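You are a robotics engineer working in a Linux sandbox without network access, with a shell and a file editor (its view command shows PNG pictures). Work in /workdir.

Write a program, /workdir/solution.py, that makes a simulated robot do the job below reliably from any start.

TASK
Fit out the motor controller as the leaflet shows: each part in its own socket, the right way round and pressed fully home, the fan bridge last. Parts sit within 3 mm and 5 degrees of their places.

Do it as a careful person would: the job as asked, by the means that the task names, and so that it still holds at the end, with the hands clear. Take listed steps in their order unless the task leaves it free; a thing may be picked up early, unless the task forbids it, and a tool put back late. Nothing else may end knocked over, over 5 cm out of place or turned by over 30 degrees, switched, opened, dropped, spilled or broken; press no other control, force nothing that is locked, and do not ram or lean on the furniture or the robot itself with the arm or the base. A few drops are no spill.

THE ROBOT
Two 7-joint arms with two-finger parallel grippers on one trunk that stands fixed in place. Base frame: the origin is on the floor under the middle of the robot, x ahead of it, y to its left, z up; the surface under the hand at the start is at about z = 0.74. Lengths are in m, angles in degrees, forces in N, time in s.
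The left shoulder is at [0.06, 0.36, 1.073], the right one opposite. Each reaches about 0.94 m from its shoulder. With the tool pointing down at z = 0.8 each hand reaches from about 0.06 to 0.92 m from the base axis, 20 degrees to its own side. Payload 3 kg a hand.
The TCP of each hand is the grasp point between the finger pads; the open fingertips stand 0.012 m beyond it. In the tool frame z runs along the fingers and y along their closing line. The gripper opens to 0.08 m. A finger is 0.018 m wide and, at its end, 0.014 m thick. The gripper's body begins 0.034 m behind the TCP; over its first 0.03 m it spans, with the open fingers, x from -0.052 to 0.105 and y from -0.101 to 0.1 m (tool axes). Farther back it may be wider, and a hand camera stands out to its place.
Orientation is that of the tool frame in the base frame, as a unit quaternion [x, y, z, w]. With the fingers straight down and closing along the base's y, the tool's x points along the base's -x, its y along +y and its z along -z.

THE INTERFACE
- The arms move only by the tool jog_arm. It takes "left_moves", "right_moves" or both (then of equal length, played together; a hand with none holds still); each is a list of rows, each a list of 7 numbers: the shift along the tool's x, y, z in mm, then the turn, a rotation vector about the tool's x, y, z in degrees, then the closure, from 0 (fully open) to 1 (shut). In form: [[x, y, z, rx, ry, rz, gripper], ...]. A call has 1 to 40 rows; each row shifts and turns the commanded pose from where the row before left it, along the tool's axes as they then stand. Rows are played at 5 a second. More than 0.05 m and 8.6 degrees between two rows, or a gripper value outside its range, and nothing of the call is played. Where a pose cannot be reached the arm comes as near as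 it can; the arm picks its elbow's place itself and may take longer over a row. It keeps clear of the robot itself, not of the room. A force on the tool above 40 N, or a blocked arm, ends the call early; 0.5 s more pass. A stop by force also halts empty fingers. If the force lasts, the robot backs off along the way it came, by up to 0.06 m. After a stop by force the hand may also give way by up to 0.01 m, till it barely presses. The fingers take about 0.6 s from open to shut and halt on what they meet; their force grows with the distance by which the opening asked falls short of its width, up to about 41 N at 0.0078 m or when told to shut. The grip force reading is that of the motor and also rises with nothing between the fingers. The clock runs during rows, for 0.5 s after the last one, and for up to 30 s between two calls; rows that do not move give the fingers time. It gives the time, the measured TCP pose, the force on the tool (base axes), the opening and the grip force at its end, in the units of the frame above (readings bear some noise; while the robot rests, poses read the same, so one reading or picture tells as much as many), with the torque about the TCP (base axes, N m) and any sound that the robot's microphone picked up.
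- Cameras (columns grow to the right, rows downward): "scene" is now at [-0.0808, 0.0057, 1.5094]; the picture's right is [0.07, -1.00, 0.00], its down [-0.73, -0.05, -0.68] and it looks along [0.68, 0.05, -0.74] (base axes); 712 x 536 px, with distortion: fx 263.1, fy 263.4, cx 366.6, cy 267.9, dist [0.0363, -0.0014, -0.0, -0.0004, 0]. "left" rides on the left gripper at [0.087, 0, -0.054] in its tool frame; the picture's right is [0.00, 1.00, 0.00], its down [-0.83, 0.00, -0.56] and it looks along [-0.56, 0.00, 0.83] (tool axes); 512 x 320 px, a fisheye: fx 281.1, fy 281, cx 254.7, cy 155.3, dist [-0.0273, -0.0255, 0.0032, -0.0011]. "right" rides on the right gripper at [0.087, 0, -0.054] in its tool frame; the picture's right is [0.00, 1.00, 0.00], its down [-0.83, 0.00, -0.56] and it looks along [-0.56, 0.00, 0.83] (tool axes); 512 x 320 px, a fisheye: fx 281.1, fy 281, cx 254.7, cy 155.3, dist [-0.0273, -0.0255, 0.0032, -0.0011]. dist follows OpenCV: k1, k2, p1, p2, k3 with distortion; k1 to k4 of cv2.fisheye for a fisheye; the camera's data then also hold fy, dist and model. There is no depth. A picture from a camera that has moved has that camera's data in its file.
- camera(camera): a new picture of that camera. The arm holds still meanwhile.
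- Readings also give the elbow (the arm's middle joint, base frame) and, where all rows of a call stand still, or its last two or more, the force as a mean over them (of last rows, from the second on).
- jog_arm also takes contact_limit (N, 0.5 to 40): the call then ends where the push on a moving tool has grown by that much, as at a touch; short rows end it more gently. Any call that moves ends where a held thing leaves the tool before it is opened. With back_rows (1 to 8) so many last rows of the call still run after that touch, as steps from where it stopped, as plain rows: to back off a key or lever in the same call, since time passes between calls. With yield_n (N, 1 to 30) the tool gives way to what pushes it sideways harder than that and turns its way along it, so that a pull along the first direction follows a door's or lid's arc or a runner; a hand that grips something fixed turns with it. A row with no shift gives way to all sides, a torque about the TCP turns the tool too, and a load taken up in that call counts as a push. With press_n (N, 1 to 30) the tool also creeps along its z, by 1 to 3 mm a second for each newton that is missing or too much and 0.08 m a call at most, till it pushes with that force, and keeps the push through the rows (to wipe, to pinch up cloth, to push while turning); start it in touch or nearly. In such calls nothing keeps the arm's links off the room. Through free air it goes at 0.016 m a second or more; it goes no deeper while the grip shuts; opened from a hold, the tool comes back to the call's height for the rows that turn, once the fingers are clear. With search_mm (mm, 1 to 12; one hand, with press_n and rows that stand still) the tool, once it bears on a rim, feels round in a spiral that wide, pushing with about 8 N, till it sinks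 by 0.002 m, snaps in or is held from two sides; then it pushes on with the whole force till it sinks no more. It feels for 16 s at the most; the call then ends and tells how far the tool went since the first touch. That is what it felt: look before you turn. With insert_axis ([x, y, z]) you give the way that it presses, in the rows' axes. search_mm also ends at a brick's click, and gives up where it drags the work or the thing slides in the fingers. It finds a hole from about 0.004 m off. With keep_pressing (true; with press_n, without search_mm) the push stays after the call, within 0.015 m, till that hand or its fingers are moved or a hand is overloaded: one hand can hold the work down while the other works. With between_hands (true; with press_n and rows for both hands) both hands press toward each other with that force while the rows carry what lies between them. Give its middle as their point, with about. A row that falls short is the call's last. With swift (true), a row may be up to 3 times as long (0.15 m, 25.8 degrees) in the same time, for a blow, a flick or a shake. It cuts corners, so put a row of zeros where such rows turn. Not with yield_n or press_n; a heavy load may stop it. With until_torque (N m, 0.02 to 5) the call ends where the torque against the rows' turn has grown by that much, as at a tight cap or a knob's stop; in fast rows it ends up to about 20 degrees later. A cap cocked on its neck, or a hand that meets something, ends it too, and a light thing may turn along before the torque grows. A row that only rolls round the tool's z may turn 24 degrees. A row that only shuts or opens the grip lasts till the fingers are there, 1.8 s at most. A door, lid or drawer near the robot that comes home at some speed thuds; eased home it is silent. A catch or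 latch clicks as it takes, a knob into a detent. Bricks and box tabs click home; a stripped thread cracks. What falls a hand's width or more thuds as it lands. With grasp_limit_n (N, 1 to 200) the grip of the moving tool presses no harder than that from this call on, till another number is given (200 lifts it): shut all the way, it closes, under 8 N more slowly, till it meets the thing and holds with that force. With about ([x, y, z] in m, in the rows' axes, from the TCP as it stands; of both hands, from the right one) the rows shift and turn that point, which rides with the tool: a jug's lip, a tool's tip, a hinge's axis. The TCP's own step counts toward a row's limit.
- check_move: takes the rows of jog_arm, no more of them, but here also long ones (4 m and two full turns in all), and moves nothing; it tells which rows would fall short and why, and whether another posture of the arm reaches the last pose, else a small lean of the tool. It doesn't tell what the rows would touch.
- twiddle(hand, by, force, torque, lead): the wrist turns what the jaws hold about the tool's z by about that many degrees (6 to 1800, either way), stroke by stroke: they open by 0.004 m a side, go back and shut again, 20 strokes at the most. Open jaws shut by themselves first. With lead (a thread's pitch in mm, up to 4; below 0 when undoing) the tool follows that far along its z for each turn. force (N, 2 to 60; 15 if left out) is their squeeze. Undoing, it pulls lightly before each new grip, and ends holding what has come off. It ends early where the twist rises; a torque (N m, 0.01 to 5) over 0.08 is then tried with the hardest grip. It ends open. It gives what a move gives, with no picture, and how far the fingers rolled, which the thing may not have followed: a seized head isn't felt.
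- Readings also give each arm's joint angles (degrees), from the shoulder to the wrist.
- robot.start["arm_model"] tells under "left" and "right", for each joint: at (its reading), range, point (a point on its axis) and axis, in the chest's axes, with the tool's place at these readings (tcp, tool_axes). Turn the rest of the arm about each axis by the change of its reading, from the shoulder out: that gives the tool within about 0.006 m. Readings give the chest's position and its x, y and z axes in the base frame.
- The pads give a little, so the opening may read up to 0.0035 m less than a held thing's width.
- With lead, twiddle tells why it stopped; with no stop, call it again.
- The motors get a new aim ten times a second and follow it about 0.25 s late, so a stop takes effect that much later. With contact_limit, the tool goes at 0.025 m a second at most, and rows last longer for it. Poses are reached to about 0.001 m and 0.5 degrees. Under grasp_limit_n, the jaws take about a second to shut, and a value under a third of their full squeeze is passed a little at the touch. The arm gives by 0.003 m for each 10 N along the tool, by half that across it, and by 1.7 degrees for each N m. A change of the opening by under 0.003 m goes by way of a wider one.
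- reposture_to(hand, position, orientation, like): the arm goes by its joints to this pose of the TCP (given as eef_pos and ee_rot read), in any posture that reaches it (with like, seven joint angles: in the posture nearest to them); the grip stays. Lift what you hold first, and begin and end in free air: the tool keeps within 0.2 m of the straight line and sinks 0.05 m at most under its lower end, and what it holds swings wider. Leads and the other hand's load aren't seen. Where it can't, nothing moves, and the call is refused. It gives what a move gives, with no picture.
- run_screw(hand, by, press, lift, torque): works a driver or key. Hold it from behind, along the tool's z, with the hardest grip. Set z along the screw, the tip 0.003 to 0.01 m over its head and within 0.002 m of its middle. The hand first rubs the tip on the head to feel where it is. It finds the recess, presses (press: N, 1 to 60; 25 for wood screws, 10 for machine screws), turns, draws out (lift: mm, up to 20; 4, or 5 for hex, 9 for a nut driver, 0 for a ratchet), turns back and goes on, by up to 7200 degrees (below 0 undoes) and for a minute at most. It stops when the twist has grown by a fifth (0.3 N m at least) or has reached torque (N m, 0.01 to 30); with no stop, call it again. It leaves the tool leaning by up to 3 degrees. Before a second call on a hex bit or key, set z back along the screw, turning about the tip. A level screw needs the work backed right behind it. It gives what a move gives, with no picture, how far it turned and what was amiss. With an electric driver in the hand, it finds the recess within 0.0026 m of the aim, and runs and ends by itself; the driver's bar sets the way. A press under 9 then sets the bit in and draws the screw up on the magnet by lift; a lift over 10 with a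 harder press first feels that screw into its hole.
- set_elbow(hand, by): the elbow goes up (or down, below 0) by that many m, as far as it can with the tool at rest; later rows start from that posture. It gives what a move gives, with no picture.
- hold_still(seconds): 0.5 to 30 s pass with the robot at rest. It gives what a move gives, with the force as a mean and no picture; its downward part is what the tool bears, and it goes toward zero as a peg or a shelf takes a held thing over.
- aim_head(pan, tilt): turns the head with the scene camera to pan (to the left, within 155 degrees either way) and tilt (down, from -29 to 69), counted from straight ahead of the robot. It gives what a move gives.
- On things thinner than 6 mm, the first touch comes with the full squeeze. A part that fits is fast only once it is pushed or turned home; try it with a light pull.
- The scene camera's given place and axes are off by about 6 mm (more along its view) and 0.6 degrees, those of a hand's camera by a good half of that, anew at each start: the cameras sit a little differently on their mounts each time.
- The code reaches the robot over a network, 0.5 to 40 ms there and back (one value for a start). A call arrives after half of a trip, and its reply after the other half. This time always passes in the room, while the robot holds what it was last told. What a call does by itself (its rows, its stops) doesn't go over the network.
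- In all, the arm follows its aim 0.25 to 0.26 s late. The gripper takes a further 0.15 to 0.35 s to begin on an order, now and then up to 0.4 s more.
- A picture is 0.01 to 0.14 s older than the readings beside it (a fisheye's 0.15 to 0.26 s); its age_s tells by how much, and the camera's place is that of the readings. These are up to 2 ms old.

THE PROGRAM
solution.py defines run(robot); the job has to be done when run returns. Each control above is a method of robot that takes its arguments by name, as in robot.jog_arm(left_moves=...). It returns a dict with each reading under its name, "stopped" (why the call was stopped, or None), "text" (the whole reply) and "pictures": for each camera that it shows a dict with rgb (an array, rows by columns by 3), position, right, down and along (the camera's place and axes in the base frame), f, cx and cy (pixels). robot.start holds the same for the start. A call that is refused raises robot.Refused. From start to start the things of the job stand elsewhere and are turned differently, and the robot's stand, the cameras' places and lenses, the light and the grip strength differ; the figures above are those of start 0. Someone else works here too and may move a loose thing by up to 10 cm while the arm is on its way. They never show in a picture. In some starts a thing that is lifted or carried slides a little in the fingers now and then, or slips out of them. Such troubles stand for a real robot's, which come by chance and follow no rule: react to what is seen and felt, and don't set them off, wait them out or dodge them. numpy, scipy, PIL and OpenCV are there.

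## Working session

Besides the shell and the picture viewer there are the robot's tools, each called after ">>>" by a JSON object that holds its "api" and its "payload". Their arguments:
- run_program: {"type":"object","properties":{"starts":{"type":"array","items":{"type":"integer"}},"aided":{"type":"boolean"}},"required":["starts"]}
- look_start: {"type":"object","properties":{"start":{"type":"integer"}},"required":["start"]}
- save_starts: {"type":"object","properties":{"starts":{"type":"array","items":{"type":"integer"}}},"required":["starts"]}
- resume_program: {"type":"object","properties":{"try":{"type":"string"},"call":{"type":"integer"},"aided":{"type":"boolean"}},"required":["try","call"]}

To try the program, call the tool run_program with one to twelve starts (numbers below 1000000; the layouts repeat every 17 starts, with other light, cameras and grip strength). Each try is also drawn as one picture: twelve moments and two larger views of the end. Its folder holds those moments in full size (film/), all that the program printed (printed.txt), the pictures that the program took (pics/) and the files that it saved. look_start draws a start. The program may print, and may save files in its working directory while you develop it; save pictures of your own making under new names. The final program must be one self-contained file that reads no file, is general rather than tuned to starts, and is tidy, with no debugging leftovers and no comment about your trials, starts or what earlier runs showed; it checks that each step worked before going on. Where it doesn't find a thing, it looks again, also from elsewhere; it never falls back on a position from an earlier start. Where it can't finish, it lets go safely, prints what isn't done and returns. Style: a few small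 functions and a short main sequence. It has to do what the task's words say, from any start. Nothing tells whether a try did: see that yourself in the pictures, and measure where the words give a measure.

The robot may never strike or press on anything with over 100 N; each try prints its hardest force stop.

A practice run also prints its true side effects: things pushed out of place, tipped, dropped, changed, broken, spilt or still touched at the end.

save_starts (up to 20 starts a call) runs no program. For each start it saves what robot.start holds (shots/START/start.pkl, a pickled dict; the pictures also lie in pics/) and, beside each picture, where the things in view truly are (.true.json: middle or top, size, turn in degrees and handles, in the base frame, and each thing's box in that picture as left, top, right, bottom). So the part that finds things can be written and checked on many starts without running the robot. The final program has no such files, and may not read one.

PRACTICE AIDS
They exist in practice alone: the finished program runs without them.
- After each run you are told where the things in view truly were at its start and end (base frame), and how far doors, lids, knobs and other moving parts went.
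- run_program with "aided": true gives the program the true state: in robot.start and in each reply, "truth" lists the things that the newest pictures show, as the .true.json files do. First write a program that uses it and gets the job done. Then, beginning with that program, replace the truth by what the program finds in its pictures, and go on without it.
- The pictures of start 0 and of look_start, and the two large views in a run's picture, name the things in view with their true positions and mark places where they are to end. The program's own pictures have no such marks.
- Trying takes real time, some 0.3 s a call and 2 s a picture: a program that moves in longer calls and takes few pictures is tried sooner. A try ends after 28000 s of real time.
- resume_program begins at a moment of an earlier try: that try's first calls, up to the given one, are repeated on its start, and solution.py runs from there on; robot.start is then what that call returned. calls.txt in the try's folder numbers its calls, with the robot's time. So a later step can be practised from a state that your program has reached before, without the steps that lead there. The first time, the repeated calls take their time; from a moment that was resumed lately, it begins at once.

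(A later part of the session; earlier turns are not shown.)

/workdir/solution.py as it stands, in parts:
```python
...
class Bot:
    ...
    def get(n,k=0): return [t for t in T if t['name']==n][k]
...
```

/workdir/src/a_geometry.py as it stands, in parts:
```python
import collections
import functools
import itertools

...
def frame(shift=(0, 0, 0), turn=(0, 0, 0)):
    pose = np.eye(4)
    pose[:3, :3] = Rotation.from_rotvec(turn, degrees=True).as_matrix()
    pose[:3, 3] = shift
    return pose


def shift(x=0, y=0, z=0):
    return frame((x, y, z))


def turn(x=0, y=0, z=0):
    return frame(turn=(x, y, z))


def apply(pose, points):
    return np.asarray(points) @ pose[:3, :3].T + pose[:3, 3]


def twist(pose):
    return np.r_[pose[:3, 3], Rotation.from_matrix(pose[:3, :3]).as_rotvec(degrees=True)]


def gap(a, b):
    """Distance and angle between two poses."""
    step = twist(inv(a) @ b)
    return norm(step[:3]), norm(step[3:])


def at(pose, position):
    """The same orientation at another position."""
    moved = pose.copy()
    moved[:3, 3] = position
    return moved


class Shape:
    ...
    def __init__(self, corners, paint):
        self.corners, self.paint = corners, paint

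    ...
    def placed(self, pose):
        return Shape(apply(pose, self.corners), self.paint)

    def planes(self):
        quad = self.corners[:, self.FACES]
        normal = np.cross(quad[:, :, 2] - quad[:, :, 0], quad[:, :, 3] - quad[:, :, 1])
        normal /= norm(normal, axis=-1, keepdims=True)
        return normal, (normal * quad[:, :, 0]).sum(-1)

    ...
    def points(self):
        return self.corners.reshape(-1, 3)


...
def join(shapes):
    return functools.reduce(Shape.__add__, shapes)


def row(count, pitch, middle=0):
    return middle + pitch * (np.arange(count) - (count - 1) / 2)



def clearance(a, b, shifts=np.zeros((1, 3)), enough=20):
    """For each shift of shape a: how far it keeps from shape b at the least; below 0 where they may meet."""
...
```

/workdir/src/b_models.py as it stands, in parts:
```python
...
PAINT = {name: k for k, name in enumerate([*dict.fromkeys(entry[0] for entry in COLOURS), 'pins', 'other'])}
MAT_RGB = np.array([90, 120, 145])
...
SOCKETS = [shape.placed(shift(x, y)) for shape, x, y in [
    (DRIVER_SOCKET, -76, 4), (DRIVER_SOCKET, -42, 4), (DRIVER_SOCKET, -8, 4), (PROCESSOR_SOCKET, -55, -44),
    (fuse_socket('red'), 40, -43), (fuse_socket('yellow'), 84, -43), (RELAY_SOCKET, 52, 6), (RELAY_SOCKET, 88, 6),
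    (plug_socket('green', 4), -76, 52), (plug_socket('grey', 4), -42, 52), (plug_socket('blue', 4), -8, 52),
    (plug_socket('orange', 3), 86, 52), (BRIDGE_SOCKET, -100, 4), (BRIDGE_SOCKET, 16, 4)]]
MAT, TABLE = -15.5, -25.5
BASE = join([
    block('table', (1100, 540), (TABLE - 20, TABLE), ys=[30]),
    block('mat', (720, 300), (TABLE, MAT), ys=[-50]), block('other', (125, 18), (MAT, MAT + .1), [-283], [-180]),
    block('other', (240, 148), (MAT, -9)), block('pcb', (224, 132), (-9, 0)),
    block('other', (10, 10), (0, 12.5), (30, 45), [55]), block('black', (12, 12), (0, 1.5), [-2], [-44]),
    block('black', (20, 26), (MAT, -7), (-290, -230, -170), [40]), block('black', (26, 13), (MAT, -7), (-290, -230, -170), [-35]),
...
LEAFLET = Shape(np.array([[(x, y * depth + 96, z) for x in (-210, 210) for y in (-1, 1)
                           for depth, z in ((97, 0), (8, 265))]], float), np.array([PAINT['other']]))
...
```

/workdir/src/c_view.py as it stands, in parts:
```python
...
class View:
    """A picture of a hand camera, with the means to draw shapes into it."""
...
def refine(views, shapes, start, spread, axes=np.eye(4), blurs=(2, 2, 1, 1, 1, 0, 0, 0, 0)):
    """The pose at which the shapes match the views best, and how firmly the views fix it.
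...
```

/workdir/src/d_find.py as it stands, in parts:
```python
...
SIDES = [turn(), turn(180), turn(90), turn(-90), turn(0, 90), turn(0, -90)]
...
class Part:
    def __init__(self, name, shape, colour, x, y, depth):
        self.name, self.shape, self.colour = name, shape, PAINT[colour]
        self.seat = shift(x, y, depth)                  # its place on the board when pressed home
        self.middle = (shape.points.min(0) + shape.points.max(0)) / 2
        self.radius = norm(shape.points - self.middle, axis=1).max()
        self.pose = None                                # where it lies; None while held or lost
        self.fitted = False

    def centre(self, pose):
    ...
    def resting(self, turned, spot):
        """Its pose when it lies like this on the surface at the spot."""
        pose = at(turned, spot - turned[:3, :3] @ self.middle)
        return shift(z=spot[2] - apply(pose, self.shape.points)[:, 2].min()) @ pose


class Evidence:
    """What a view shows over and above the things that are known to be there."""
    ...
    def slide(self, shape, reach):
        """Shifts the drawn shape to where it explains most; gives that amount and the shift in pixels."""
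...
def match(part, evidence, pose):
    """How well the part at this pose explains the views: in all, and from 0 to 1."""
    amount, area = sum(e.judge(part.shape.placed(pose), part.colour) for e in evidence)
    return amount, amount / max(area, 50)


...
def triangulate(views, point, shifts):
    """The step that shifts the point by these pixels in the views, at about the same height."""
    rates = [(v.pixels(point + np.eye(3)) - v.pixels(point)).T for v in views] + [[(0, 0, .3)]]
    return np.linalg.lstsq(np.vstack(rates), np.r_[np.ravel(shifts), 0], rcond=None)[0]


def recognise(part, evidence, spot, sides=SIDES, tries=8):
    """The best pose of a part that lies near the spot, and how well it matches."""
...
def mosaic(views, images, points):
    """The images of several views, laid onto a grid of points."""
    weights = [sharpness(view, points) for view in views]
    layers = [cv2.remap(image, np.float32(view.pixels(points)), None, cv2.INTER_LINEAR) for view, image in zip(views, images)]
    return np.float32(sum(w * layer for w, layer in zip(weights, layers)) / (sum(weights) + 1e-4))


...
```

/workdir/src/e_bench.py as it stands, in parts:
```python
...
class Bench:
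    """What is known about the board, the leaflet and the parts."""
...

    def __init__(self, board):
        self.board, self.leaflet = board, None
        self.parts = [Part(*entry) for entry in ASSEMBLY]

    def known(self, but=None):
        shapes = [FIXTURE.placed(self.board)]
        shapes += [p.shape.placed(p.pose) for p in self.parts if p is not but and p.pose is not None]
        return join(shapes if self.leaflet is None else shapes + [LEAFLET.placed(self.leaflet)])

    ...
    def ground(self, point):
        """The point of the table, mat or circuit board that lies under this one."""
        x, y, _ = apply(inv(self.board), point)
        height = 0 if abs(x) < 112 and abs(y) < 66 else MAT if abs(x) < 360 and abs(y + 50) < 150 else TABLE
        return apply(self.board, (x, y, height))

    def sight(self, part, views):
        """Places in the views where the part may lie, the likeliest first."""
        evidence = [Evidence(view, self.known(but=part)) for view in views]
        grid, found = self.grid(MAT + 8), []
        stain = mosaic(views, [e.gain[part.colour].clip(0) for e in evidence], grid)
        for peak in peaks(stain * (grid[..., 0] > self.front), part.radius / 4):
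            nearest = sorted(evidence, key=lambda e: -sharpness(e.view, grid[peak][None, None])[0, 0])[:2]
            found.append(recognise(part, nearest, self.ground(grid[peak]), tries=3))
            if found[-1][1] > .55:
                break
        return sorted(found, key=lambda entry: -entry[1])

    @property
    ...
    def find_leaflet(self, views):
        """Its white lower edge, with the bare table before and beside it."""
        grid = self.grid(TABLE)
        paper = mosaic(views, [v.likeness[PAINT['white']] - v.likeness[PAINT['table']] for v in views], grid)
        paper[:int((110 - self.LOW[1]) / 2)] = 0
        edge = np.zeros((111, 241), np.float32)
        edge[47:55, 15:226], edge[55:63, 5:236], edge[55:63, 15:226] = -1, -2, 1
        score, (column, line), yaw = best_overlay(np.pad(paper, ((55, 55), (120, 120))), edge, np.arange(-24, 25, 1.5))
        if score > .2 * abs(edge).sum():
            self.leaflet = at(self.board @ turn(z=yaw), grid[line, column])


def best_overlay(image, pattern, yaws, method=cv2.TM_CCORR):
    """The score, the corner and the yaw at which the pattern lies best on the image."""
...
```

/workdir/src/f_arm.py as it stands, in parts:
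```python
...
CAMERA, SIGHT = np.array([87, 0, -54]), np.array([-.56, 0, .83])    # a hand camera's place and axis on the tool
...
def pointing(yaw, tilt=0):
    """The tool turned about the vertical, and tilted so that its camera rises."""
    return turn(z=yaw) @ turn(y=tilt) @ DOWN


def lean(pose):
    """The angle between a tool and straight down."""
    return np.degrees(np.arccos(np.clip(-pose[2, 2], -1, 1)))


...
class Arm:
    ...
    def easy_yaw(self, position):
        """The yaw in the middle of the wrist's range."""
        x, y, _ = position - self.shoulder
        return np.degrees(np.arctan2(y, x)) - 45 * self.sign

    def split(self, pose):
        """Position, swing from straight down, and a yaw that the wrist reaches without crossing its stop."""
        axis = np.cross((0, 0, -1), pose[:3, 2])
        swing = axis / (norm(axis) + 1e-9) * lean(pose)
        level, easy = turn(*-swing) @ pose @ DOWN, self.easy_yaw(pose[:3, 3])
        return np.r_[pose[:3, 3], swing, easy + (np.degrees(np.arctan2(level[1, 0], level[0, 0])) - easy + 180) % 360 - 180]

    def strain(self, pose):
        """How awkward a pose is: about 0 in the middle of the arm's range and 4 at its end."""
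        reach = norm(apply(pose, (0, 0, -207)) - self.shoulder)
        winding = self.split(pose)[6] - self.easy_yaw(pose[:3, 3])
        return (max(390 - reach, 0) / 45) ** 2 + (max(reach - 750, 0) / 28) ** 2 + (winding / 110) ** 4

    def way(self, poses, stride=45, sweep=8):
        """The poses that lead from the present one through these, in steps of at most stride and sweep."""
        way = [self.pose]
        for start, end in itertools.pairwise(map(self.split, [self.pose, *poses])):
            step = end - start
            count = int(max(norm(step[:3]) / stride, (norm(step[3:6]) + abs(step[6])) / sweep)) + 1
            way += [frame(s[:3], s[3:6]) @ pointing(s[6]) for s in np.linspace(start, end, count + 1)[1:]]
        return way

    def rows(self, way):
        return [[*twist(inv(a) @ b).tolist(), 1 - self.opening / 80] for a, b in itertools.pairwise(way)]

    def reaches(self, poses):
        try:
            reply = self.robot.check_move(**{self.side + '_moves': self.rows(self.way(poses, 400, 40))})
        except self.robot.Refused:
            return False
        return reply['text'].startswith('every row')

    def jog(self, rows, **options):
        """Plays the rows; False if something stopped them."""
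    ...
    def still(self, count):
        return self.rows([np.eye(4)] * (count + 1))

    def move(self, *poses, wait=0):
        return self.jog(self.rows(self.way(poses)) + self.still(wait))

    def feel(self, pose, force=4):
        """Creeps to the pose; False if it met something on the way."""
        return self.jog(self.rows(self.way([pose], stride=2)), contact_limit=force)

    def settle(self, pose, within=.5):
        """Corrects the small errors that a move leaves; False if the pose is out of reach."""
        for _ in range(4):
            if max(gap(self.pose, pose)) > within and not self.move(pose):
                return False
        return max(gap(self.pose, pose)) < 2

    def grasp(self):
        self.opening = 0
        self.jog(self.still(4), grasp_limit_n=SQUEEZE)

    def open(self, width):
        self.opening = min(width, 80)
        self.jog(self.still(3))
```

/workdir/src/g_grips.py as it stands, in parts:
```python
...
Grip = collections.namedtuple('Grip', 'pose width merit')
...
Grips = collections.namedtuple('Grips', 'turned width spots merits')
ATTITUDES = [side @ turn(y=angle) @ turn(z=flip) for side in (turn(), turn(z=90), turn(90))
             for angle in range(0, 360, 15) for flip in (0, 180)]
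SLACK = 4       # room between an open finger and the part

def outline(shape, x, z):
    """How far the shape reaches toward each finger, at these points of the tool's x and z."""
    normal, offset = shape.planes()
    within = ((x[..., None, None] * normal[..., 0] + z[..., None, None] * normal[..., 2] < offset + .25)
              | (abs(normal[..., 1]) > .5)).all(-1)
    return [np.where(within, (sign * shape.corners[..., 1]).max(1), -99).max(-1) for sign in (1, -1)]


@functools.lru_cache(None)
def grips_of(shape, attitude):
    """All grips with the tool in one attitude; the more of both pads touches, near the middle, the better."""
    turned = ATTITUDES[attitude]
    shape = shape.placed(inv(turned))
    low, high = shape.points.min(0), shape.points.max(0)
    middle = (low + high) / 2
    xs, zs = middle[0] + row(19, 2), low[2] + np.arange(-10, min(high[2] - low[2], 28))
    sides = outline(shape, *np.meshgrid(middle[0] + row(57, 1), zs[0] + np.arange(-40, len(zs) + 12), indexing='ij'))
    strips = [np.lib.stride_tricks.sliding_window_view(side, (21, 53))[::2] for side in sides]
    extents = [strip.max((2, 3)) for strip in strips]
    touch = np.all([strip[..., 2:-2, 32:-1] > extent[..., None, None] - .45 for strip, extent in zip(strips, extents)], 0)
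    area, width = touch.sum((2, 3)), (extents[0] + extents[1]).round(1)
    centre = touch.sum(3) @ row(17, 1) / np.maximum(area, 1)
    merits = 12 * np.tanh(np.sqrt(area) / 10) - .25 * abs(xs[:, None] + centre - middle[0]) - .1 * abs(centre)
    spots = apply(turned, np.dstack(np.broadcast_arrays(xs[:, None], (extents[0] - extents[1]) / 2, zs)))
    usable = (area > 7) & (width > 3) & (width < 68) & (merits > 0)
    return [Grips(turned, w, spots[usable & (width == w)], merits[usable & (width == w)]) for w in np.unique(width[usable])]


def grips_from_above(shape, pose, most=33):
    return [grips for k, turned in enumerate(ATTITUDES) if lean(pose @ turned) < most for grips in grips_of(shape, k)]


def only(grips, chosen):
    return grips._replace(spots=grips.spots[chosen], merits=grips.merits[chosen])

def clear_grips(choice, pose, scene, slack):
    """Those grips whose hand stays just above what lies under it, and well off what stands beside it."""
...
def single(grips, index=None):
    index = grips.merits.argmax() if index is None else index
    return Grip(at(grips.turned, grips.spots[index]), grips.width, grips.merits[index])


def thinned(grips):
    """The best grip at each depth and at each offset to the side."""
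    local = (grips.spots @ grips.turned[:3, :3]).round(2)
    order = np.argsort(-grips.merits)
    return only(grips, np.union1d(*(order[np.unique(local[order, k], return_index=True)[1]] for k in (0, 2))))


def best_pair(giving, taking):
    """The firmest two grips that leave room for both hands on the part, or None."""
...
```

```bash
cd /workdir && python - <<'E'
s=open('src/g_grips.py').read()
a=s.index("def outline");b=s.index("def grips_from_above")
s=s[:a]+'''def outline(shape, x, z):
    """How far each block reaches toward either finger, at these points of the tool's x and z."""
    normal, offset = shape.planes()
    within = ((x[..., None, None] * normal[..., 0] + z[..., None, None] * normal[..., 2] < offset + .25)
              | (abs(normal[..., 1]) > .5)).all(-1)
    return np.array([np.where(within, (sign * shape.corners[..., 1]).max(1), -99) for sign in (1, -1)])


def under_finger(blocks):
    """For each place of the tool, the part's outline under a finger and a little around it."""
    return np.lib.stride_tricks.sliding_window_view(blocks.max(-1), (21, 54), (1, 2))[:, ::2]


@functools.lru_cache(None)
def grips_of(shape, attitude):
    """All grips with the tool in one attitude; the more of both pads touches, near the middle, the better."""
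    turned = ATTITUDES[attitude]
    shape = shape.placed(inv(turned))
    low, high = shape.points.min(0), shape.points.max(0)
    middle = (low + high) / 2
    xs, zs = middle[0] + row(19, 2), low[2] + np.arange(-10, min(high[2] - low[2], 28))
    blocks = outline(shape, *np.meshgrid(middle[0] + row(57, 1), zs[0] + np.arange(-39.5, len(zs) + 13), indexing='ij'))
    extents = under_finger(blocks).max((3, 4))
    sturdy = under_finger(blocks[..., shape.paint != PAINT['pins']])[..., 2:-2, 32:-2]
    touch = (sturdy > extents[..., None, None] - .45).all(0)
    area, width = touch.sum((2, 3)), extents.sum(0).round(1)
    centre = touch.sum(3) @ row(17, 1) / np.maximum(area, 1)
    merits = 12 * np.tanh(np.sqrt(area) / 10) - .25 * abs(xs[:, None] + centre - middle[0]) - .1 * abs(centre)
    spots = apply(turned, np.dstack(np.broadcast_arrays(xs[:, None], (extents[0] - extents[1]) / 2, zs)))
    usable = (area > 7) & (width > 3) & (width < 68) & (merits > 0)
    return [Grips(turned, w, spots[usable & (width == w)], merits[usable & (width == w)]) for w in np.unique(width[usable])]


'''+s[b:]
open('src/g_grips.py','w').write(s)

s=open('src/f_arm.py').read()
s=s.replace('''        """The poses that lead from the present one through these, in steps of at most stride and sweep."""
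        way = [self.pose]
        for start, end in itertools.pairwise(map(self.split, [self.pose, *poses])):
            step = end - start
            count = int(max(norm(step[:3]) / stride, (norm(step[3:6]) + abs(step[6])) / sweep)) + 1
''','''        """The poses that lead through these, in steps of at most stride and sweep."""
        way = poses[:1]
        for start, end in itertools.pairwise(map(self.split, poses)):
            step = end - start
            count = int(max(norm(step[:3]) / stride, (norm(step[3:6]) + abs(step[6])) / sweep) + .9999)
''')
s=s.replace("self.rows(self.way(poses, 400, 40))","self.rows(self.way([self.pose, *poses], 400, 40))")
s=s.replace("self.rows(self.way(poses)) +","self.rows(self.way([self.pose, *poses])) +")
s=s.replace("self.way([pose], stride=2)","self.way([self.pose, pose], stride=2)")
s=s.replace('''    def grasp(self):''','''    def unwind(self):
        """Brings the elbow back up if it has drifted far to a side."""
        joints = self.side + '_joint angles'
        if abs(self.reading[joints][2]) > 50:
            with contextlib.suppress(self.robot.Refused):
                self.reading = self.other.reading = self.robot.reposture_to(
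                    hand=self.side, position=(self.rest[:3, 3] / 1000).tolist(), orientation=[0, 1, 0, 0],
                    like=list(self.robot.start[joints]))

    def grasp(self):''')
open('src/f_arm.py','w').write(s)
s=open('src/a_geometry.py').read()
s=s.replace("import collections\n","import collections\nimport contextlib\n")
open('src/a_geometry.py','w').write(s)

s=open('src/e_bench.py').read()
s=s.replace('''    def __init__(self, board):
        self.board, self.leaflet = board, None
''','''    def __init__(self, board):
        self.board = board
        self.leaflet = board @ shift(y=130, z=TABLE)    # taken to stand close behind the board until it is seen
''')
s=s.replace('''        if score > .2 * abs(edge).sum():
            self.leaflet = at(self.board @ turn(z=yaw), grid[line, column])
''','''        self.leaflet = at(self.board @ turn(z=yaw), grid[line, column]) if score > .2 * abs(edge).sum() else None

    def find_sockets(self, view):
        """The board's pose in this view, and how firmly the view fixes it."""
        _, offset = Evidence(view, BASE.placed(self.board)).slide(join(SOCKETS).placed(self.board), 24)
        start = frame(triangulate([view], self.board[:3, 3], [offset])) @ self.board
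        return refine([view], SOCKETS, start, (10, 10, 10, 3, 3, 3), blurs=(3, 3, 2, 2, 1, 1, 1, 0, 0, 0))
''')
s+='''

def find_board(view):
    """A rough pose of the green board on its blue mat, or None."""
    facing = frame((0, 0, TABLE_TOP - TABLE), (0, 0, -90))
    x, y = np.meshgrid(np.arange(-700, 700, 4), np.arange(100, 1100, 4))
    grid = apply(facing, np.dstack([x, y, np.zeros(x.shape)]))
    pattern = np.zeros((81, 101), np.float32)
    pattern[3:65, 5:96], pattern[24:57, 23:78] = 1, -2
    image = mosaic([view], [view.hue[..., 1] - np.median(view.hue[..., 1])], grid)
    score, (column, line), yaw = best_overlay(image, pattern, np.arange(-30, 31, 2), cv2.TM_CCOEFF_NORMED)
    return at(facing @ turn(z=yaw), grid[line + 40, column + 50]) if score > .5 else None
'''
open('src/e_bench.py','w').write(s)
s=open('src/b_models.py').read()
s=s.replace("MAT, TABLE = -15.5, -25.5\n","MAT, TABLE = -15.5, -25.5\nTABLE_TOP = 740     # above the floor\n")
open('src/b_models.py','w').write(s)
E
cat > src/h_look.py <<'E'


# ---------------------------------------------------------------- getting about and looking

def route(arm, bench, start, target):
    """Up, across and down to the target, round the leaflet if need be."""
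    hang = max(pose[2, 3] - hand(80).placed(pose).points[:, 2].min() for pose in arm.way([start, target], 400))
    floor = bench.board[2, 3] + 50 + max(hang, 40)
    for back in (0, 90, 180):
        poses = [at(pose, (pose[0, 3] - pull, pose[1, 3], max(pose[2, 3], floor)))
                 for pose, pull in ((start, 0), (start, back), (target, back), (target, 0))]
        if bench.leaflet is None or clearance(
                join(hand(80).placed(pose) for pose in arm.way(poses)), LEAFLET.placed(bench.leaflet))[0] > 6:
            break
    return [*poses, target]


def travel(arm, bench, target, wait=0):
    return arm.move(*route(arm, bench, arm.pose, target), wait=wait)


def can_visit(arm, bench, *targets):
    stops = itertools.pairwise([arm.pose, *targets])
    return arm.reaches([pose for start, end in stops for pose in route(arm, bench, start, end)])


def park(arm, bench):
    if gap(arm.pose, arm.rest)[0] > 30:
        travel(arm, bench, arm.rest)
        arm.unwind()


def cheapest(options):
    """What follows the cost in each option, the cheapest first."""
    return [rest[0] if len(rest) == 1 else rest for _, *rest in sorted(options, key=lambda option: option[0])]


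def look(arm, bench, point, distance, yaw, tilt):
    """A view of the point from about this distance and direction, as far as the arm and the room allow."""
    park(arm.other, bench)
    options, scene = [], bench.known()
    for farther, turned, tilted in itertools.product((0, 40, 90), range(-150, 181, 30), range(-30, 31, 15)):
        tool = pointing(yaw + turned, tilt + tilted)
        tool = at(tool, point - tool[:3, :3] @ (CAMERA + (distance + farther) * SIGHT))
        options.append((arm.strain(tool) + farther / 30 + (turned / 40) ** 2 + (tilted / 15) ** 2, tool))
    free = (tool for tool in cheapest(options) if clearance(hand(80).placed(tool), scene)[0] > 12)
    arm.opening = 80
    for tool in itertools.islice(free, 12):
        if can_visit(arm, bench, tool):
            travel(arm, bench, tool, wait=3)
            break
    return arm.view()


def find_bench(arms):
    for arm in arms:
        arm.move(at(arm.pose, (*arm.pose[:2, 3], arm.rest[2, 3])), arm.rest)
    for x, y in ((500, 0), (400, 0), (650, 0), (500, 250), (500, -150)):
        arms[0].move(at(pointing(0, 15), (x, y, 1130)), wait=3)
        board = find_board(arms[0].view())
        if board is not None:
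            return Bench(board)


def balance(arm, bench, view):
    """Takes the camera's colour cast and brightness from the mat."""
    paint, _ = view.paint(bench.known(), view.whole)
    correction = MAT_RGB / np.median(view.rgb[(paint == PAINT['mat']) & (view.fingers == 0)], 0)
    view.rgb *= np.float32(correction)
    arm.gain = arm.gain * correction


def calibrate(arms, bench):
    """Finds the board and how the cameras sit on the hands, from views of the sockets from all sides."""
    sightings, rough = [], bench.board
    spread = np.array([[5, 5, 7, .7, .7, .7]] * 2 + [[20, 20, 2, .05, .05, 3]])

    def errors(unknown):
        *mounts, board = (frame(u[:3], u[3:]) for u in unknown.reshape(3, 6) * spread)
        return np.concatenate([unknown] + [weight @ twist(inv(camera @ mounts[k] @ seen) @ rough @ board)
                                           for k, camera, seen, weight in sightings])

    for k, arm in enumerate(arms):
        for n, (distance, yaw, tilt) in enumerate([(240, 0, 25), (160, 50, -10), (170, -30, 40), (160, -100, -10), (170, -170, 30)]):
            view = look(arm, bench, bench.board[:3, 3], distance, yaw * arm.sign, tilt)
            if n == 0:
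                balance(arm, bench, view)
            seen, firm = bench.find_sockets(view)
            sightings.append((k, view.pose @ inv(arm.mount), inv(view.pose) @ seen, np.linalg.cholesky(firm + 1e-6 * np.eye(6)).T))
            solution = least_squares(errors, np.zeros(18), loss='soft_l1', f_scale=3).x.reshape(3, 6) * spread
            arms[0].mount, arms[1].mount, board = (frame(u[:3], u[3:]) for u in solution)
            bench.board = rough @ board


def survey(arms, bench, yaw=0):
    """Views that cover the table."""
    spots = [(x, -150, 28) for x in (70, 230, 390)] + [(x, 50, 15) for x in (390, 230, 70)]
    return [look(arm, bench, apply(bench.board, (-x * arm.sign, y, MAT)), 250, yaw * arm.sign, tilt)
            for arm in sorted(arms, key=lambda arm: -gap(arm.pose, arm.rest)[0]) for x, y, tilt in spots]


def take_stock(arms, bench):
    """Finds the leaflet and the parts; the plainer ones last, when the others are accounted for."""
    views = survey(arms, bench)
    bench.find_leaflet(views)
    for part in sorted(bench.parts, key=lambda part: (part.colour in (PAINT['grey'], PAINT['black']), -part.radius)):
        part.pose = next(iter(bench.sight(part, views)), None)


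def nearest(arms, point):
    return min(arms, key=lambda arm: arm.strain(at(pointing(arm.easy_yaw(point)), point))
               + norm(point - arm.pose[:3, 3]) / 1000)


def two_views(arms, bench, point, distance, tilt):
    arm = nearest(arms, point)
    return [look(arm, bench, point, distance, arm.easy_yaw(point) + yaw, tilt) for yaw in (-55, 55)]


def leads(arms, bench, part):
    """Where the part may be: where it was last seen, then around there, then anywhere on the table."""
    if part.pose is not None:
        yield part.pose
        yield from bench.sight(part, two_views(arms, bench, part.centre(part.pose), 260, 25))
    for yaw in (0, -50):
        yield from bench.sight(part, survey(arms, bench, yaw))


def locate(arms, bench, part):
    """Finds out from close by exactly how the part lies."""
    for lead in leads(arms, bench, part):
        part.pose, centre = lead, part.centre(lead)
        views = two_views(arms, bench, centre, 125 + .6 * part.radius, 5)
        pose, quality = recognise(part, [Evidence(view, bench.known(but=part)) for view in views], bench.ground(centre))
        if quality > .33:
            part.pose = pose
            return True
    part.pose = None
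    return False
E
python - <<'E'
s=open('/workdir/src/e_bench.py').read()
s=s.replace("        return sorted(found, key=lambda entry: -entry[1])\n","        return [pose for pose, quality in sorted(found, key=lambda entry: -entry[1]) if quality > .2]\n")
s=s.replace('"""Places in the views where the part may lie, the likeliest first."""','"""Poses at which the views may show the part, the likeliest first."""')
open('/workdir/src/e_bench.py','w').write(s)
E
cat > src/i_handle.py <<'E'


# ---------------------------------------------------------------- handling parts

RELEASE = 2.5   # by how much each finger lets go at a socket
DETOUR = 14     # the cost of putting a part down and taking it up anew


def effort(arm, tool):
    return arm.strain(tool) + .6 * (lean(tool) / 15) ** 2


def fitting(bench, part, choice):
    """Those of the grips in which the part can be put into its socket."""
    home = bench.home(part)
    return clear_grips([grips for grips in choice if lean(home @ grips.turned) < 33], home, bench.known(but=part), RELEASE)


def takings(bench, part):
    return [thinned(grips) for grips in fitting(bench, part, grips_from_above(part.shape, bench.home(part), 20))]


def taking_cost(taker, bench, part, give, take):
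    onward = effort(taker, bench.home(part) @ take.pose)
    return (min(onward, 6 + lean(take.pose) / 5) if part.stands else onward) - 3 / (1 / give.merit + 1 / take.merit)


def plans(arms, bench, part):
    """Ways to lift the part: straight to its socket, to the other hand, or only to a handier spot."""
    lifting = clear_grips(grips_from_above(part.shape, part.pose), part.pose, bench.known(but=part), SLACK)
    direct = [single(grips) for grips in fitting(bench, part, lifting)]
    pairs = [] if part.pose[2, 2] > .8 else itertools.product(map(thinned, lifting), takings(bench, part))
    pairs = [pair for pair in itertools.starmap(best_pair, pairs) if pair]
    for arm in arms:
        extra = norm(arm.pose[:3, 3] - part.pose[:3, 3]) / 400
        for grip in direct:
            yield extra + effort(arm, part.pose @ grip.pose) + effort(arm, bench.home(part) @ grip.pose) - grip.merit, arm, grip, 'fit'
        for give, take in pairs:
            yield extra + effort(arm, part.pose @ give.pose) + taking_cost(arm.other, bench, part, give, take), arm, give, 'turn'
        for grip in map(single, lifting):
            yield extra + effort(arm, part.pose @ grip.pose) + DETOUR - grip.merit, arm, grip, 'move'


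def choose(arms, bench, part):
    """The best plan that an arm can reach, or None."""
    tried = []
    for arm, grip, purpose in cheapest(plans(arms, bench, part)):
        alike = [other for a, other, p in tried if a is arm and p == purpose]
        if len(alike) < 10 and all(gap(other.pose, grip.pose)[1] > 1 for other in alike):
            tried.append((arm, grip, purpose))
            park(arm.other, bench)
            stops = [part.pose, bench.home(part)] if purpose == 'fit' else [part.pose]
            if can_visit(arm, bench, *(stop @ grip.pose for stop in stops)):
                return arm, grip, purpose


def before(part, grip, more=0):
    """The tool's pose on the part when drawn back till the fingertips are clear of it."""
    return grip.pose @ shift(z=apply(inv(grip.pose), part.shape.points)[:, 2].min() - 18 - more)


def holds(arm, grip):
    return abs(arm.width + .4 - grip.width) < 1.6


def close_on(arm, part, grip):
    """Slides the fingers over the part and shuts them; gives the grip as it then is, or None after a miss."""
    target = part.pose @ grip.pose
    if arm.settle(part.pose @ before(part, grip), .7):
        if arm.feel(target):
            arm.settle(target)
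        else:
            arm.move(arm.pose @ shift(z=-.5))
        x, y, z = (inv(target) @ arm.pose)[:3, 3]
        if norm((x, y, z)) < 2.5:
            arm.grasp()
            if holds(arm, grip):
                return grip._replace(pose=grip.pose @ shift(x, 0, z))
    let_go(arm, part, grip)


def let_go(arm, part, grip, slack=SLACK):
    """Opens the fingers and draws back along them."""
    arm.open(max(grip.width, arm.width if arm.opening == 0 else 0) + 2 * slack)
    arm.move(arm.pose @ inv(grip.pose) @ before(part, grip, 25))


def pick(arm, bench, part, grip):
    arm.opening = grip.width + 2 * SLACK
    travel(arm, bench, part.pose @ before(part, grip))
    grip = close_on(arm, part, grip)
    if grip:
        arm.move(shift(z=40) @ arm.pose, wait=2)
    return grip


def inspect(arm, bench, part, grip, watchers=()):
    """How the part really sits between the fingers; None if it has left them."""
    part.pose = arm.pose @ inv(grip.pose)
    if not holds(arm, grip):
        return None
    views = [a.view() for a in (arm, *watchers)]
    part.pose, _ = refine(views, [part.shape], part.pose, (1, .15, 1.5, .3, 5, .3), axes=arm.pose)
    return grip._replace(pose=inv(part.pose) @ arm.pose)


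def stations(bench, part, holds_by_arm):
    """Poses of the part in the air before the board at which both arms can hold it, the easiest first."""
    left, right = (tool for _, tool in sorted(holds_by_arm.items(), key=lambda entry: -entry[0].sign))
    facing = frame(turn=Rotation.align_vectors([(0, -1, 0)], [left[:3, 2] - right[:3, 2]])[0].as_rotvec(degrees=True))
    hands, scene, options = join(hand(60).placed(tool) for tool in (left, right)), bench.known(but=part), []
    for roll, ahead in itertools.product(range(0, 360, 15), (0, 60, 120)):
        pose, heights = turn(y=roll) @ facing, np.arange(50, 260, 20)
        pose = at(pose, apply(bench.board, (0, ahead - 130, 0)) - pose[:3, :3] @ part.middle)
        free = clearance(hands.placed(pose), scene, heights[:, None] * (0, 0, 1), 40) >= 30
        pose = shift(z=heights[free.argmax()]) @ pose
        options.append((ahead / 60 + sum(arm.strain(pose @ tool) + (lean(pose @ tool) / 45) ** 2
                                         for arm, tool in holds_by_arm.items()), pose))
    return cheapest(options)


def as_held(grip):
    return Grips(at(grip.pose, 0), grip.width, grip.pose[None, :3, 3], np.array([grip.merit]))


def meeting(giver, bench, part, give):
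    """The other hand's grips and a station for passing the part over, or None."""
    taker = giver.other
    pairs = [(best_pair(as_held(give), grips), grips) for grips in takings(bench, part)]
    for take, grips in cheapest((taking_cost(taker, bench, part, *pair), pair[1], grips) for pair, grips in pairs if pair)[:3]:
        for station in stations(bench, part, {giver: give.pose, taker: take.pose})[:8]:
            if can_visit(giver, bench, station @ give.pose) and giver_clear(giver, taker, bench, station @ before(part, take, 60)):
                return take, grips, station


def giver_clear(giver, taker, bench, tool):
    return can_visit(taker, bench, tool)


def hand_over(giver, bench, part, give):
    """Passes the part to the other hand; gives the arm that then holds it and its grip (None if it fell)."""
    taker, plan = giver.other, meeting(giver, bench, part, give)
    if not plan:
        return giver, give
    take, grips, station = plan
    travel(giver, bench, station @ give.pose)
    taker.opening = 60
    travel(taker, bench, station @ before(part, take, 80))
    taker.move(giver.pose @ inv(give.pose) @ before(part, take, 20), wait=3)
    give = inspect(giver, bench, part, give, [taker])
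    pair = give and best_pair(as_held(give), grips)
    if pair:
        taker.opening = take.width + 2 * SLACK
        taker.move(part.pose @ before(part, pair[1]))
        take = close_on(taker, part, pair[1])
        if take:
            let_go(giver, part, give)
            giver, give, taker = taker, take, giver
    taker.move(taker.pose @ shift(z=-60))
    park(taker, bench)
    return giver, give


def set_down(arm, bench, part, grip):
    """Stands the part on a free spot of the mat that is handy for both arms."""
    side, scene, options = min(SIDES, key=lambda side: lean(side @ grip.pose)), bench.known(but=part), []
    for x, y, yaw in itertools.product(range(-240, 241, 30), (-115, -140, -165), range(-180, 180, 45)):
        pose = part.resting(bench.board @ turn(z=yaw) @ side, apply(bench.board, (x, y, MAT)))
        options.append((arm.strain(pose @ grip.pose) + (x / 100) ** 2 + abs(yaw) / 90, pose))
    around = np.array([(x, y, 2) for x in (-22, 0, 22) for y in (-22, 0, 22)])
    free = (pose for pose in cheapest(options) if clearance(part.shape.placed(pose), scene, around).min() > 1
            and clearance(hand(grip.width, SLACK + 3).placed(shift(z=3) @ pose @ grip.pose), scene)[0] > 1.5)
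    pose = next((pose for pose in itertools.islice(free, 25) if can_visit(arm, bench, pose @ grip.pose)), None)
    if pose is not None:
        travel(arm, bench, shift(z=12) @ pose @ grip.pose)
        arm.settle(shift(z=10) @ pose @ grip.pose, 1)
    if pose is not None or holds(arm, grip):
        arm.feel(at(arm.pose, (*arm.pose[:2, 3], bench.board[2, 3] + TABLE)), 3)
    part.pose = arm.pose @ inv(grip.pose)
    let_go(arm, part, grip)


def insert(arm, bench, part, grip):
    """Lines the part up over its socket and presses it in; gives the grip, or None if the part fell."""
    home, arm.snapped = bench.home(part), False
    travel(arm, bench, home @ shift(z=25) @ grip.pose, wait=2)
    for _ in range(3):
        grip = inspect(arm, bench, part, grip)
        if not grip:
            break
        for height in (13, 10.5):
            arm.move(home @ shift(z=height) @ grip.pose)
        arm.settle(home @ shift(z=10) @ grip.pose, .35)
        arm.feel(home @ shift(z=-1) @ grip.pose)
        if not arm.snapped:
            arm.jog(arm.still(10), press_n=18, search_mm=1.5, insert_axis=(-grip.pose[2, :3]).tolist())
        if arm.snapped:
            break
        arm.move(home @ shift(z=25) @ grip.pose, wait=2)
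    return grip


def seated(arm, bench, part):
    """Looks whether the part sits at its place, upright and all the way down."""
    home = bench.home(part)
    view = look(arm, bench, part.centre(home), 125 + .6 * part.radius, arm.split(arm.pose)[6], 0)
    part.pose, _ = refine([view], [part.shape], home, (.5, .5, 4, 5, 5, 3))
    distance, angle = gap(part.pose, home)
    return distance < 2 and angle < 4 and match(part, [Evidence(view, bench.known(but=part))], part.pose)[1] > .2


def fit(arms, bench, part):
    """Brings one part from wherever it lies into its socket."""
    for _ in range(7):
        plan = locate(arms, bench, part) and choose(arms, bench, part)
        if not plan:
            return False
        arm, grip, purpose = plan
        grip = pick(arm, bench, part, grip)
        grip = grip and inspect(arm, bench, part, grip)
        if grip and purpose == 'turn':
            arm, grip = hand_over(arm, bench, part, grip)
        arm.snapped = False
        if grip and lean(bench.home(part) @ grip.pose) < 36 and purpose != 'move' and can_visit(arm, bench, bench.home(part) @ grip.pose):
            grip = insert(arm, bench, part, grip)
        if grip and arm.snapped:
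            let_go(arm, part, grip, RELEASE)
            if seated(arm, bench, part):
                part.pose = bench.home(part)
                return True
        elif grip:
            set_down(arm, bench, part, grip)
    return False
E
cat > src/j_main.py <<'E'


def run(robot):
    arms = left, right = Arm(robot, 'left'), Arm(robot, 'right')
    left.other, right.other = right, left
    bench = find_bench(arms)
    if bench is None:
        print('Not done: the controller board was not found.')
        return
    calibrate(arms, bench)
    take_stock(arms, bench)
    *parts, bridge = bench.parts
    missing = [part.name for part in parts if not fit(arms, bench, part)]
    if missing or not fit(arms, bench, bridge):
        print('Not fitted:', ', '.join([*missing, bridge.name]))
    for arm in arms:
        park(arm, bench)
E
python - <<'E'
s=open('/workdir/src/d_find.py').read()
s=s.replace("""        self.pose = None                                # where it lies; None while held or lost
        self.fitted = False
""","""        self.stands = np.ptp(shape.points[shape.points[:, 2] == 0, 1]) > 5      # upright, on its own
        self.pose = None                                # where it was last seen
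""")
open('/workdir/src/d_find.py','w').write(s)
E
cat > dev/probe.py <<'E'


# ---- practice instrumentation
import pickle, time, os, traceback
_LOG = open('log.txt', 'w'); _T0 = time.time(); _STATE = {'n': 0, 'truth': None, 'depth': 0}
np.set_printoptions(suppress=True, linewidth=200)
def log(*a): print('%4d' % (time.time() - _T0), ' ' * _STATE['depth'], *a, file=_LOG, flush=True)
def _p(T): return 'None' if T is None else '%s%s' % (T[:3, 3].round(1), Rotation.from_matrix(T[:3, :3]).as_euler('ZYX', degrees=True).round(1))
def _s(x):
    if isinstance(x, Arm): return x.side
    if isinstance(x, Part): return x.name
    if isinstance(x, Grip): return 'Grip(z%s y%s at%s w%.1f m%.1f)' % (x.pose[:3, 2].round(2), x.pose[:3, 1].round(1), x.pose[:3, 3].round(1), x.width, x.merit)
    if isinstance(x, Grips): return 'Grips'
    if isinstance(x, np.ndarray): return _p(x) if x.shape == (4, 4) else str(x.round(1)) if x.size < 8 else 'arr'
    if isinstance(x, (tuple, list)): return '(' + ', '.join(filter(None, map(_s, x[:6]))) + ')'
    if isinstance(x, float): return '%.2f' % x
    if isinstance(x, (bool, np.bool_, int, str, type(None))): return str(x)
    return ''
def _truth(part):
    T = _STATE['truth']
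    if not T or part.pose is None: return ''
    c = part.centre(part.pose); T = [t for t in T if 'controller' not in t['name']]
    if not T: return ''
    t = min(T, key=lambda t: norm(1000 * np.array(t['centre']) - c))
    return 'TRUTH %s err %s yaw %s tilt %s' % (t['name'], (c - 1000 * np.array(t['centre'])).round(1), t['yaw'], t['tilt'])
def _wrap(name, enter=False):
    f = globals()[name]
    def g(*a, **k):
        if enter: log('>', name, _s([x for x in a if not isinstance(x, tuple) or isinstance(x, Grip)]))
        _STATE['depth'] += 1
        try: r = f(*a, **k)
        finally: _STATE['depth'] -= 1
        part = [x for x in a if isinstance(x, Part)]
        log('<', name, _s(r), *([part[0].name, _p(part[0].pose), _truth(part[0])] if part and name in ('locate', 'inspect', 'seated', 'set_down') else []))
        return r
    globals()[name] = g
for _n in ('fit', 'locate', 'pick', 'hand_over', 'set_down', 'insert'): _wrap(_n, True)
for _n in ('choose', 'close_on', 'inspect', 'meeting', 'seated', 'recognise', 'find_board'): _wrap(_n)
_jog = Arm.jog
def _jog2(self, rows, **o):
    r = _jog(self, rows, **o); R = self.reading
    extra = [l for l in R['text'].split('\n') if not l.startswith(('left_', 'right_', 'chest', 'head ', 't:', 'stopped', 'left joints', 'right joints'))]
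    log('jog', self.side[0], len(rows), o or '', _p(self.pose), 'w%.1f' % self.width, 'F', R[self.side + '_wrist_force'], 't', R['t'], (R['stopped'] or '')[:110], *extra)
    return r
Arm.jog = _jog2
_settle = Arm.settle
def _settle2(self, pose, *a):
    r = _settle(self, pose, *a); log('settle', r, twist(inv(pose) @ self.pose).round(2), 'q', self.reading[self.side + '_joint angles']); return r
Arm.settle = _settle2
def _view(self):
    reply = self.robot.camera(camera=self.side); picture = reply['pictures'][self.side]
    _STATE['truth'] = reply.get('truth'); _STATE['n'] += 1
    hands = [(a.width, a.pose) for a in (self, self.other)]
    small = dict(picture, rgb=cv2.imencode('.png', picture['rgb'])[1])
    pickle.dump(dict(picture=small, mount=self.mount, gain=self.gain, hands=hands, side=self.side, truth=_STATE['truth'],
                     bench=_STATE.get('bench') and (_STATE['bench'].board, _STATE['bench'].leaflet, [p.pose for p in _STATE['bench'].parts])), open('v%03d.pkl' % _STATE['n'], 'wb'))
    log('view', _STATE['n'], self.side)
    return View(picture, self.mount, self.gain, join(hand(w).placed(p) for w, p in hands))
Arm.view = _view
_reaches = Arm.reaches
def _reaches2(self, poses):
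    check = self.robot.check_move
    try: text = check(**{self.side + '_moves': self.rows(self.way([self.pose, *poses], 400, 40))})['text']
    except self.robot.Refused as e: text = 'refused ' + str(e)
    if not text.startswith('every row'): log('unreachable', _p(poses[-1]), 'strain %.1f' % self.strain(poses[-1]), text[:260])
    return text.startswith('every row')
Arm.reaches = _reaches2
_calibrate = calibrate
def calibrate(arms, bench):
    _STATE['bench'] = bench; _calibrate(arms, bench)
    log('CAL', _p(bench.board), [twist(a.mount).round(2) for a in arms], [np.round(a.gain, 2) for a in arms])
_find_sockets = Bench.find_sockets
def _fs(self, view):
    r = _find_sockets(self, view); log('sockets', twist(inv(self.board) @ r[0]).round(2), np.sqrt(np.diag(inv(r[1] + 1e-6 * np.eye(6)))).round(2)); return r
Bench.find_sockets = _fs
_take_stock = take_stock
def take_stock(arms, bench):
    _take_stock(arms, bench); log('LEAFLET', _p(bench.leaflet))
    _STATE['truth'] = arms[0].robot.start.get('truth')
    for p in bench.parts: log('STOCK', p.name, _p(p.pose), _truth(p))
_run = run
def run(robot):
    try: _run(robot)
    except Exception:
        log(traceback.format_exc()); raise
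    finally: log('END cpu %.0f' % time.process_time())
E
cat > build.sh <<'E'
#!/bin/bash
# usage: build.sh [extra files appended after the sources]
cd /workdir; cat src/[a-j]_*.py "$@" > solution.py; python -c "compile(open('solution.py').read(),'s','exec')"; wc -l solution.py
E
chmod +x build.sh; ./build.sh dev/probe.py; python --version; python dev/t3.py | head -40
```

```text
1267 solution.py
Python 3.13.15
driver X 46 0.39s
    z[ 0.  0. -1.] y[-1.  0.  0.] x[-0. -1. -0.] at [ 0.   2.9 24. ] w11.0 m9.4
    z[-0.   -0.26 -0.97] y[-1.  0.  0.] x[-0.  -1.   0.3] at [-0.   1.3 26.1] w11.0 m9.6
  side 1 20 30 485 0.9s
      G z[0. 0. 1.] y[-1.  0.  0.] x[0. 1. 0.] at [-0.  -1.1 -2. ] w15.5 m8.1 
      T z[ 0.  0. -1.] y[-1.  0.  0.] x[-0. -1. -0.] at [ 0.   2.9 27. ] w11.0 m8.8
  side 2 22 30 252 1.1s
      G z[-0. -1. -0.] y[ 1. -0. -0.] x[-0.  0. -1.] at [-0.   2.2  2. ] w15.5 m7.5 
      T z[ 0.  0. -1.] y[-1.  0.  0.] x[-0. -1. -0.] at [ 0.   2.9 29. ] w11.0 m8.2
  side 3 30 30 237 1.4s
      G z[0. 1. 0.] y[-1.  0.  0.] x[ 0.  0. -1.] at [-0.  -2.4  2. ] w15.5 m7.5 
      T z[ 0.  0. -1.] y[-1.  0.  0.] x[-0. -1. -0.] at [ 0.   2.9 29. ] w11.0 m8.2
  side 4 22 30 166 1.0s
      G z[0.97 0.   0.26] y[0. 1. 0.] x[ 0.3  0.  -1. ] at [-7.7 -1.1  7.7] w24.5 m5.2 
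      T z[ 0.  0. -1.] y[-1.  0.  0.] x[-0. -1. -0.] at [-0.  -1.1 24. ] w11.0 m9.1
  side 5 22 30 166 0.9s
      G z[-0.97  0.    0.26] y[-0. -1. -0.] x[-0.3  0.  -1. ] at [ 7.7 -1.1  7.7] w24.5 m5.2 
      T z[ 0.  0. -1.] y[-1.  0.  0.] x[-0. -1. -0.] at [-0.  -1.1 24. ] w11.0 m9.1
driver Y 36 0.18s
    z[ 0.  0. -1.] y[-1.  0.  0.] x[-0. -1. -0.] at [ 0.   2.9 24. ] w11.0 m9.4
    z[-0.   -0.26 -0.97] y[-1.  0.  0.] x[-0.  -1.   0.3] at [-0.   1.3 26.1] w11.0 m9.6
driver Z 36 0.18s
    z[ 0.  0. -1.] y[-1.  0.  0.] x[-0. -1. -0.] at [ 0.   2.9 24. ] w11.0 m9.4
    z[-0.   -0.26 -0.97] y[-1.  0.  0.] x[-0.  -1.   0.3] at [-0.   1.3 26.1] w11.0 m9.6
processor 12 0.25s
    z[ 0.  0. -1.] y[0. 1. 0.] x[-1.  0. -0.] at [-0.8  0.  20.8] w18.5 m6.3
    z[ 0.  0. -1.] y[-1.  0.  0.] x[-0. -1. -0.] at [-0.7 -0.  21.8] w47.5 m3.5
  side 1 9 8 72 0.3s
      G z[0. 0. 1.] y[0. 1. 0.] x[1. 0. 0.] at [11.2  0.  -2. ] w18.5 m5.1 
      T z[ 0.  0. -1.] y[ 0. -1.  0.] x[1. 0. 0.] at [-10.8  -0.   14.8] w18.5 m6.2
  side 2 2 8 0 0.2s
  side 3 2 8 0 0.2s
  side 4 24 8 79 0.7s
      G z[1. 0. 0.] y[0. 1. 0.] x[ 0.  0. -1.] at [-21.5   0.    8.9] w18.5 m7.3 
      T z[ 0.  0. -1.] y[0. 1. 0.] x[-1.  0. -0.] at [ 3.2  0.  17.8] w18.5 m7.7
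  side 5 16 8 60 0.6s
      G z[-1.  0. -0.] y[ 0. -1. -0.] x[ 0.  0. -1.] at [20.   0.   8.9] w18.5 m7.5 
      T z[ 0.  0. -1.] y[ 0. -1.  0.] x[1. 0. 0.] at [-4.8 -0.  17.8] w18.5 m7.7
red fuse 20 0.22s
    z[ 0.  0. -1.] y[-1.  0.  0.] x[-0. -1. -0.] at [-0. -0. 20.] w19.1 m7.6
```

>>> {"api": "run_program", "payload": {"starts": [2,1], "aided": true}}

```text
start 2: the program ran to its end; ended at 8103 s after 4631 calls; force stops 22, the hardest at 40 N; side effects: none; picture: runs/009_start2/film.png
truly, at the start (base frame, m): stepper driver middle [0.392, 0.287, 0.762], turned 147.0 degrees; stepper driver middle [0.282, 0.078, 0.762], turned 176.0 degrees; stepper driver middle [0.497, 0.283, 0.762], turned 31.0 degrees; processor module middle [0.274, -0.131, 0.757], turned -50.0 degrees; green terminal plug middle [0.344, -0.003, 0.762], turned -84.0 degrees; grey terminal plug middle [0.554, -0.186, 0.762], turned -60.0 degrees; blue terminal plug middle [0.477, 0.345, 0.752], turned 131.0 degrees; orange terminal plug middle [0.332, -0.127, 0.762], turned 34.0 degrees; relay middle [0.471, -0.321, 0.767], turned -84.0 degrees; relay middle [0.33, -0.05, 0.767], turned -9.0 degrees; red fuse middle [0.465, 0.129, 0.752], turned -51.0 degrees; yellow fuse middle [0.534, 0.288, 0.752], turned 135.0 degrees; fan bridge middle [0.422, -0.227, 0.772], turned 122.0 degrees; controller leaflet middle [0.734, 0.041, 0.873], turned -82.0 degrees; controller main board middle [0.47, -0.03, 0.764], turned -90.0 degrees; controller board middle [0.42, -0.03, 0.75], turned -90.0 degrees
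truly, at the end (base frame, m): stepper driver middle [0.328, 0.063, 0.762], turned -90.0 degrees; stepper driver middle [0.303, 0.122, 0.762], turned -90.0 degrees; stepper driver middle [0.301, 0.001, 0.762], turned 180.0 degrees; processor module middle [0.302, -0.181, 0.757], turned -135.0 degrees; green terminal plug middle [0.356, 0.001, 0.762], turned -91.0 degrees; grey terminal plug middle [0.307, -0.06, 0.762], turned -136.0 degrees; blue terminal plug middle [0.522, -0.024, 0.778], turned -93.0 degrees; orange terminal plug middle [0.353, -0.122, 0.762], turned -90.0 degrees; relay middle [0.495, -0.091, 0.773], turned -171.0 degrees; relay middle [0.353, -0.057, 0.767], turned -91.0 degrees; red fuse middle [0.324, -0.233, 0.752], turned 45.0 degrees; yellow fuse middle [0.3, 0.179, 0.752], turned 90.0 degrees; fan bridge middle [0.421, -0.226, 0.772], turned 122.0 degrees; blue t-shirt middle [0.666, 0.708, 0.772]
Not fitted: driver X, driver Y, driver Z, processor, red fuse, yellow fuse, brake relay, claw relay, green plug, grey plug, blue plug, orange plug, fan bridge

start 1: the program ran to its end; ended at 7040 s after 3852 calls; force stops 1, the hardest at 43 N; side effects: pressed on window with the arm or base; picture: runs/009_start1/film.png
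truly, at the start (base frame, m): stepper driver middle [0.27, 0.112, 0.762], turned -39.0 degrees; stepper driver middle [0.338, 0.296, 0.762], turned 88.0 degrees; stepper driver middle [0.455, 0.427, 0.752], turned 16.0 degrees; processor module middle [0.591, 0.251, 0.747], turned 92.0 degrees; green terminal plug middle [0.294, 0.066, 0.762], turned -77.0 degrees; grey terminal plug middle [0.571, 0.43, 0.752], turned -142.0 degrees; blue terminal plug middle [0.278, 0.008, 0.762], turned -59.0 degrees; orange terminal plug middle [0.5, -0.333, 0.762], turned 70.0 degrees; relay middle [0.348, -0.292, 0.767], turned 23.0 degrees; relay middle [0.552, -0.163, 0.767], turned 96.0 degrees; red fuse middle [0.386, 0.286, 0.752], turned -92.0 degrees; yellow fuse middle [0.34, -0.075, 0.752], turned -138.0 degrees; fan bridge middle [0.439, -0.213, 0.772], turned 92.0 degrees; controller leaflet middle [0.741, 0.113, 0.873], turned -82.0 degrees; controller main board middle [0.47, 0.02, 0.764], turned -90.0 degrees; controller board middle [0.42, 0.02, 0.75], turned -90.0 degrees
truly, at the end (base frame, m): stepper driver middle [0.307, -0.038, 0.762], turned -44.0 degrees; stepper driver middle [0.358, 0.083, 0.762], turned -45.0 degrees; stepper driver middle [0.333, 0.02, 0.762], turned -90.0 degrees; processor module middle [0.592, 0.272, 0.747], turned 92.0 degrees; green terminal plug middle [0.355, -0.159, 0.762], turned -90.0 degrees; grey terminal plug middle [0.306, 0.168, 0.762], turned -90.0 degrees; blue terminal plug middle [0.523, 0.039, 0.783], turned -90.0 degrees; orange terminal plug middle [0.441, 0.047, 0.778], turned -90.0 degrees; relay middle [0.356, 0.142, 0.767], turned -90.0 degrees; relay middle [0.331, -0.1, 0.767], turned -90.0 degrees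; red fuse middle [0.355, -0.039, 0.752], turned 45.0 degrees; yellow fuse middle [0.302, 0.107, 0.752], turned -45.0 degrees; fan bridge middle [0.446, -0.228, 0.772], turned 94.0 degrees
Not fitted: driver X, driver Y, driver Z, processor, red fuse, yellow fuse, brake relay, claw relay, green plug, grey plug, blue plug, orange plug, fan bridge
```

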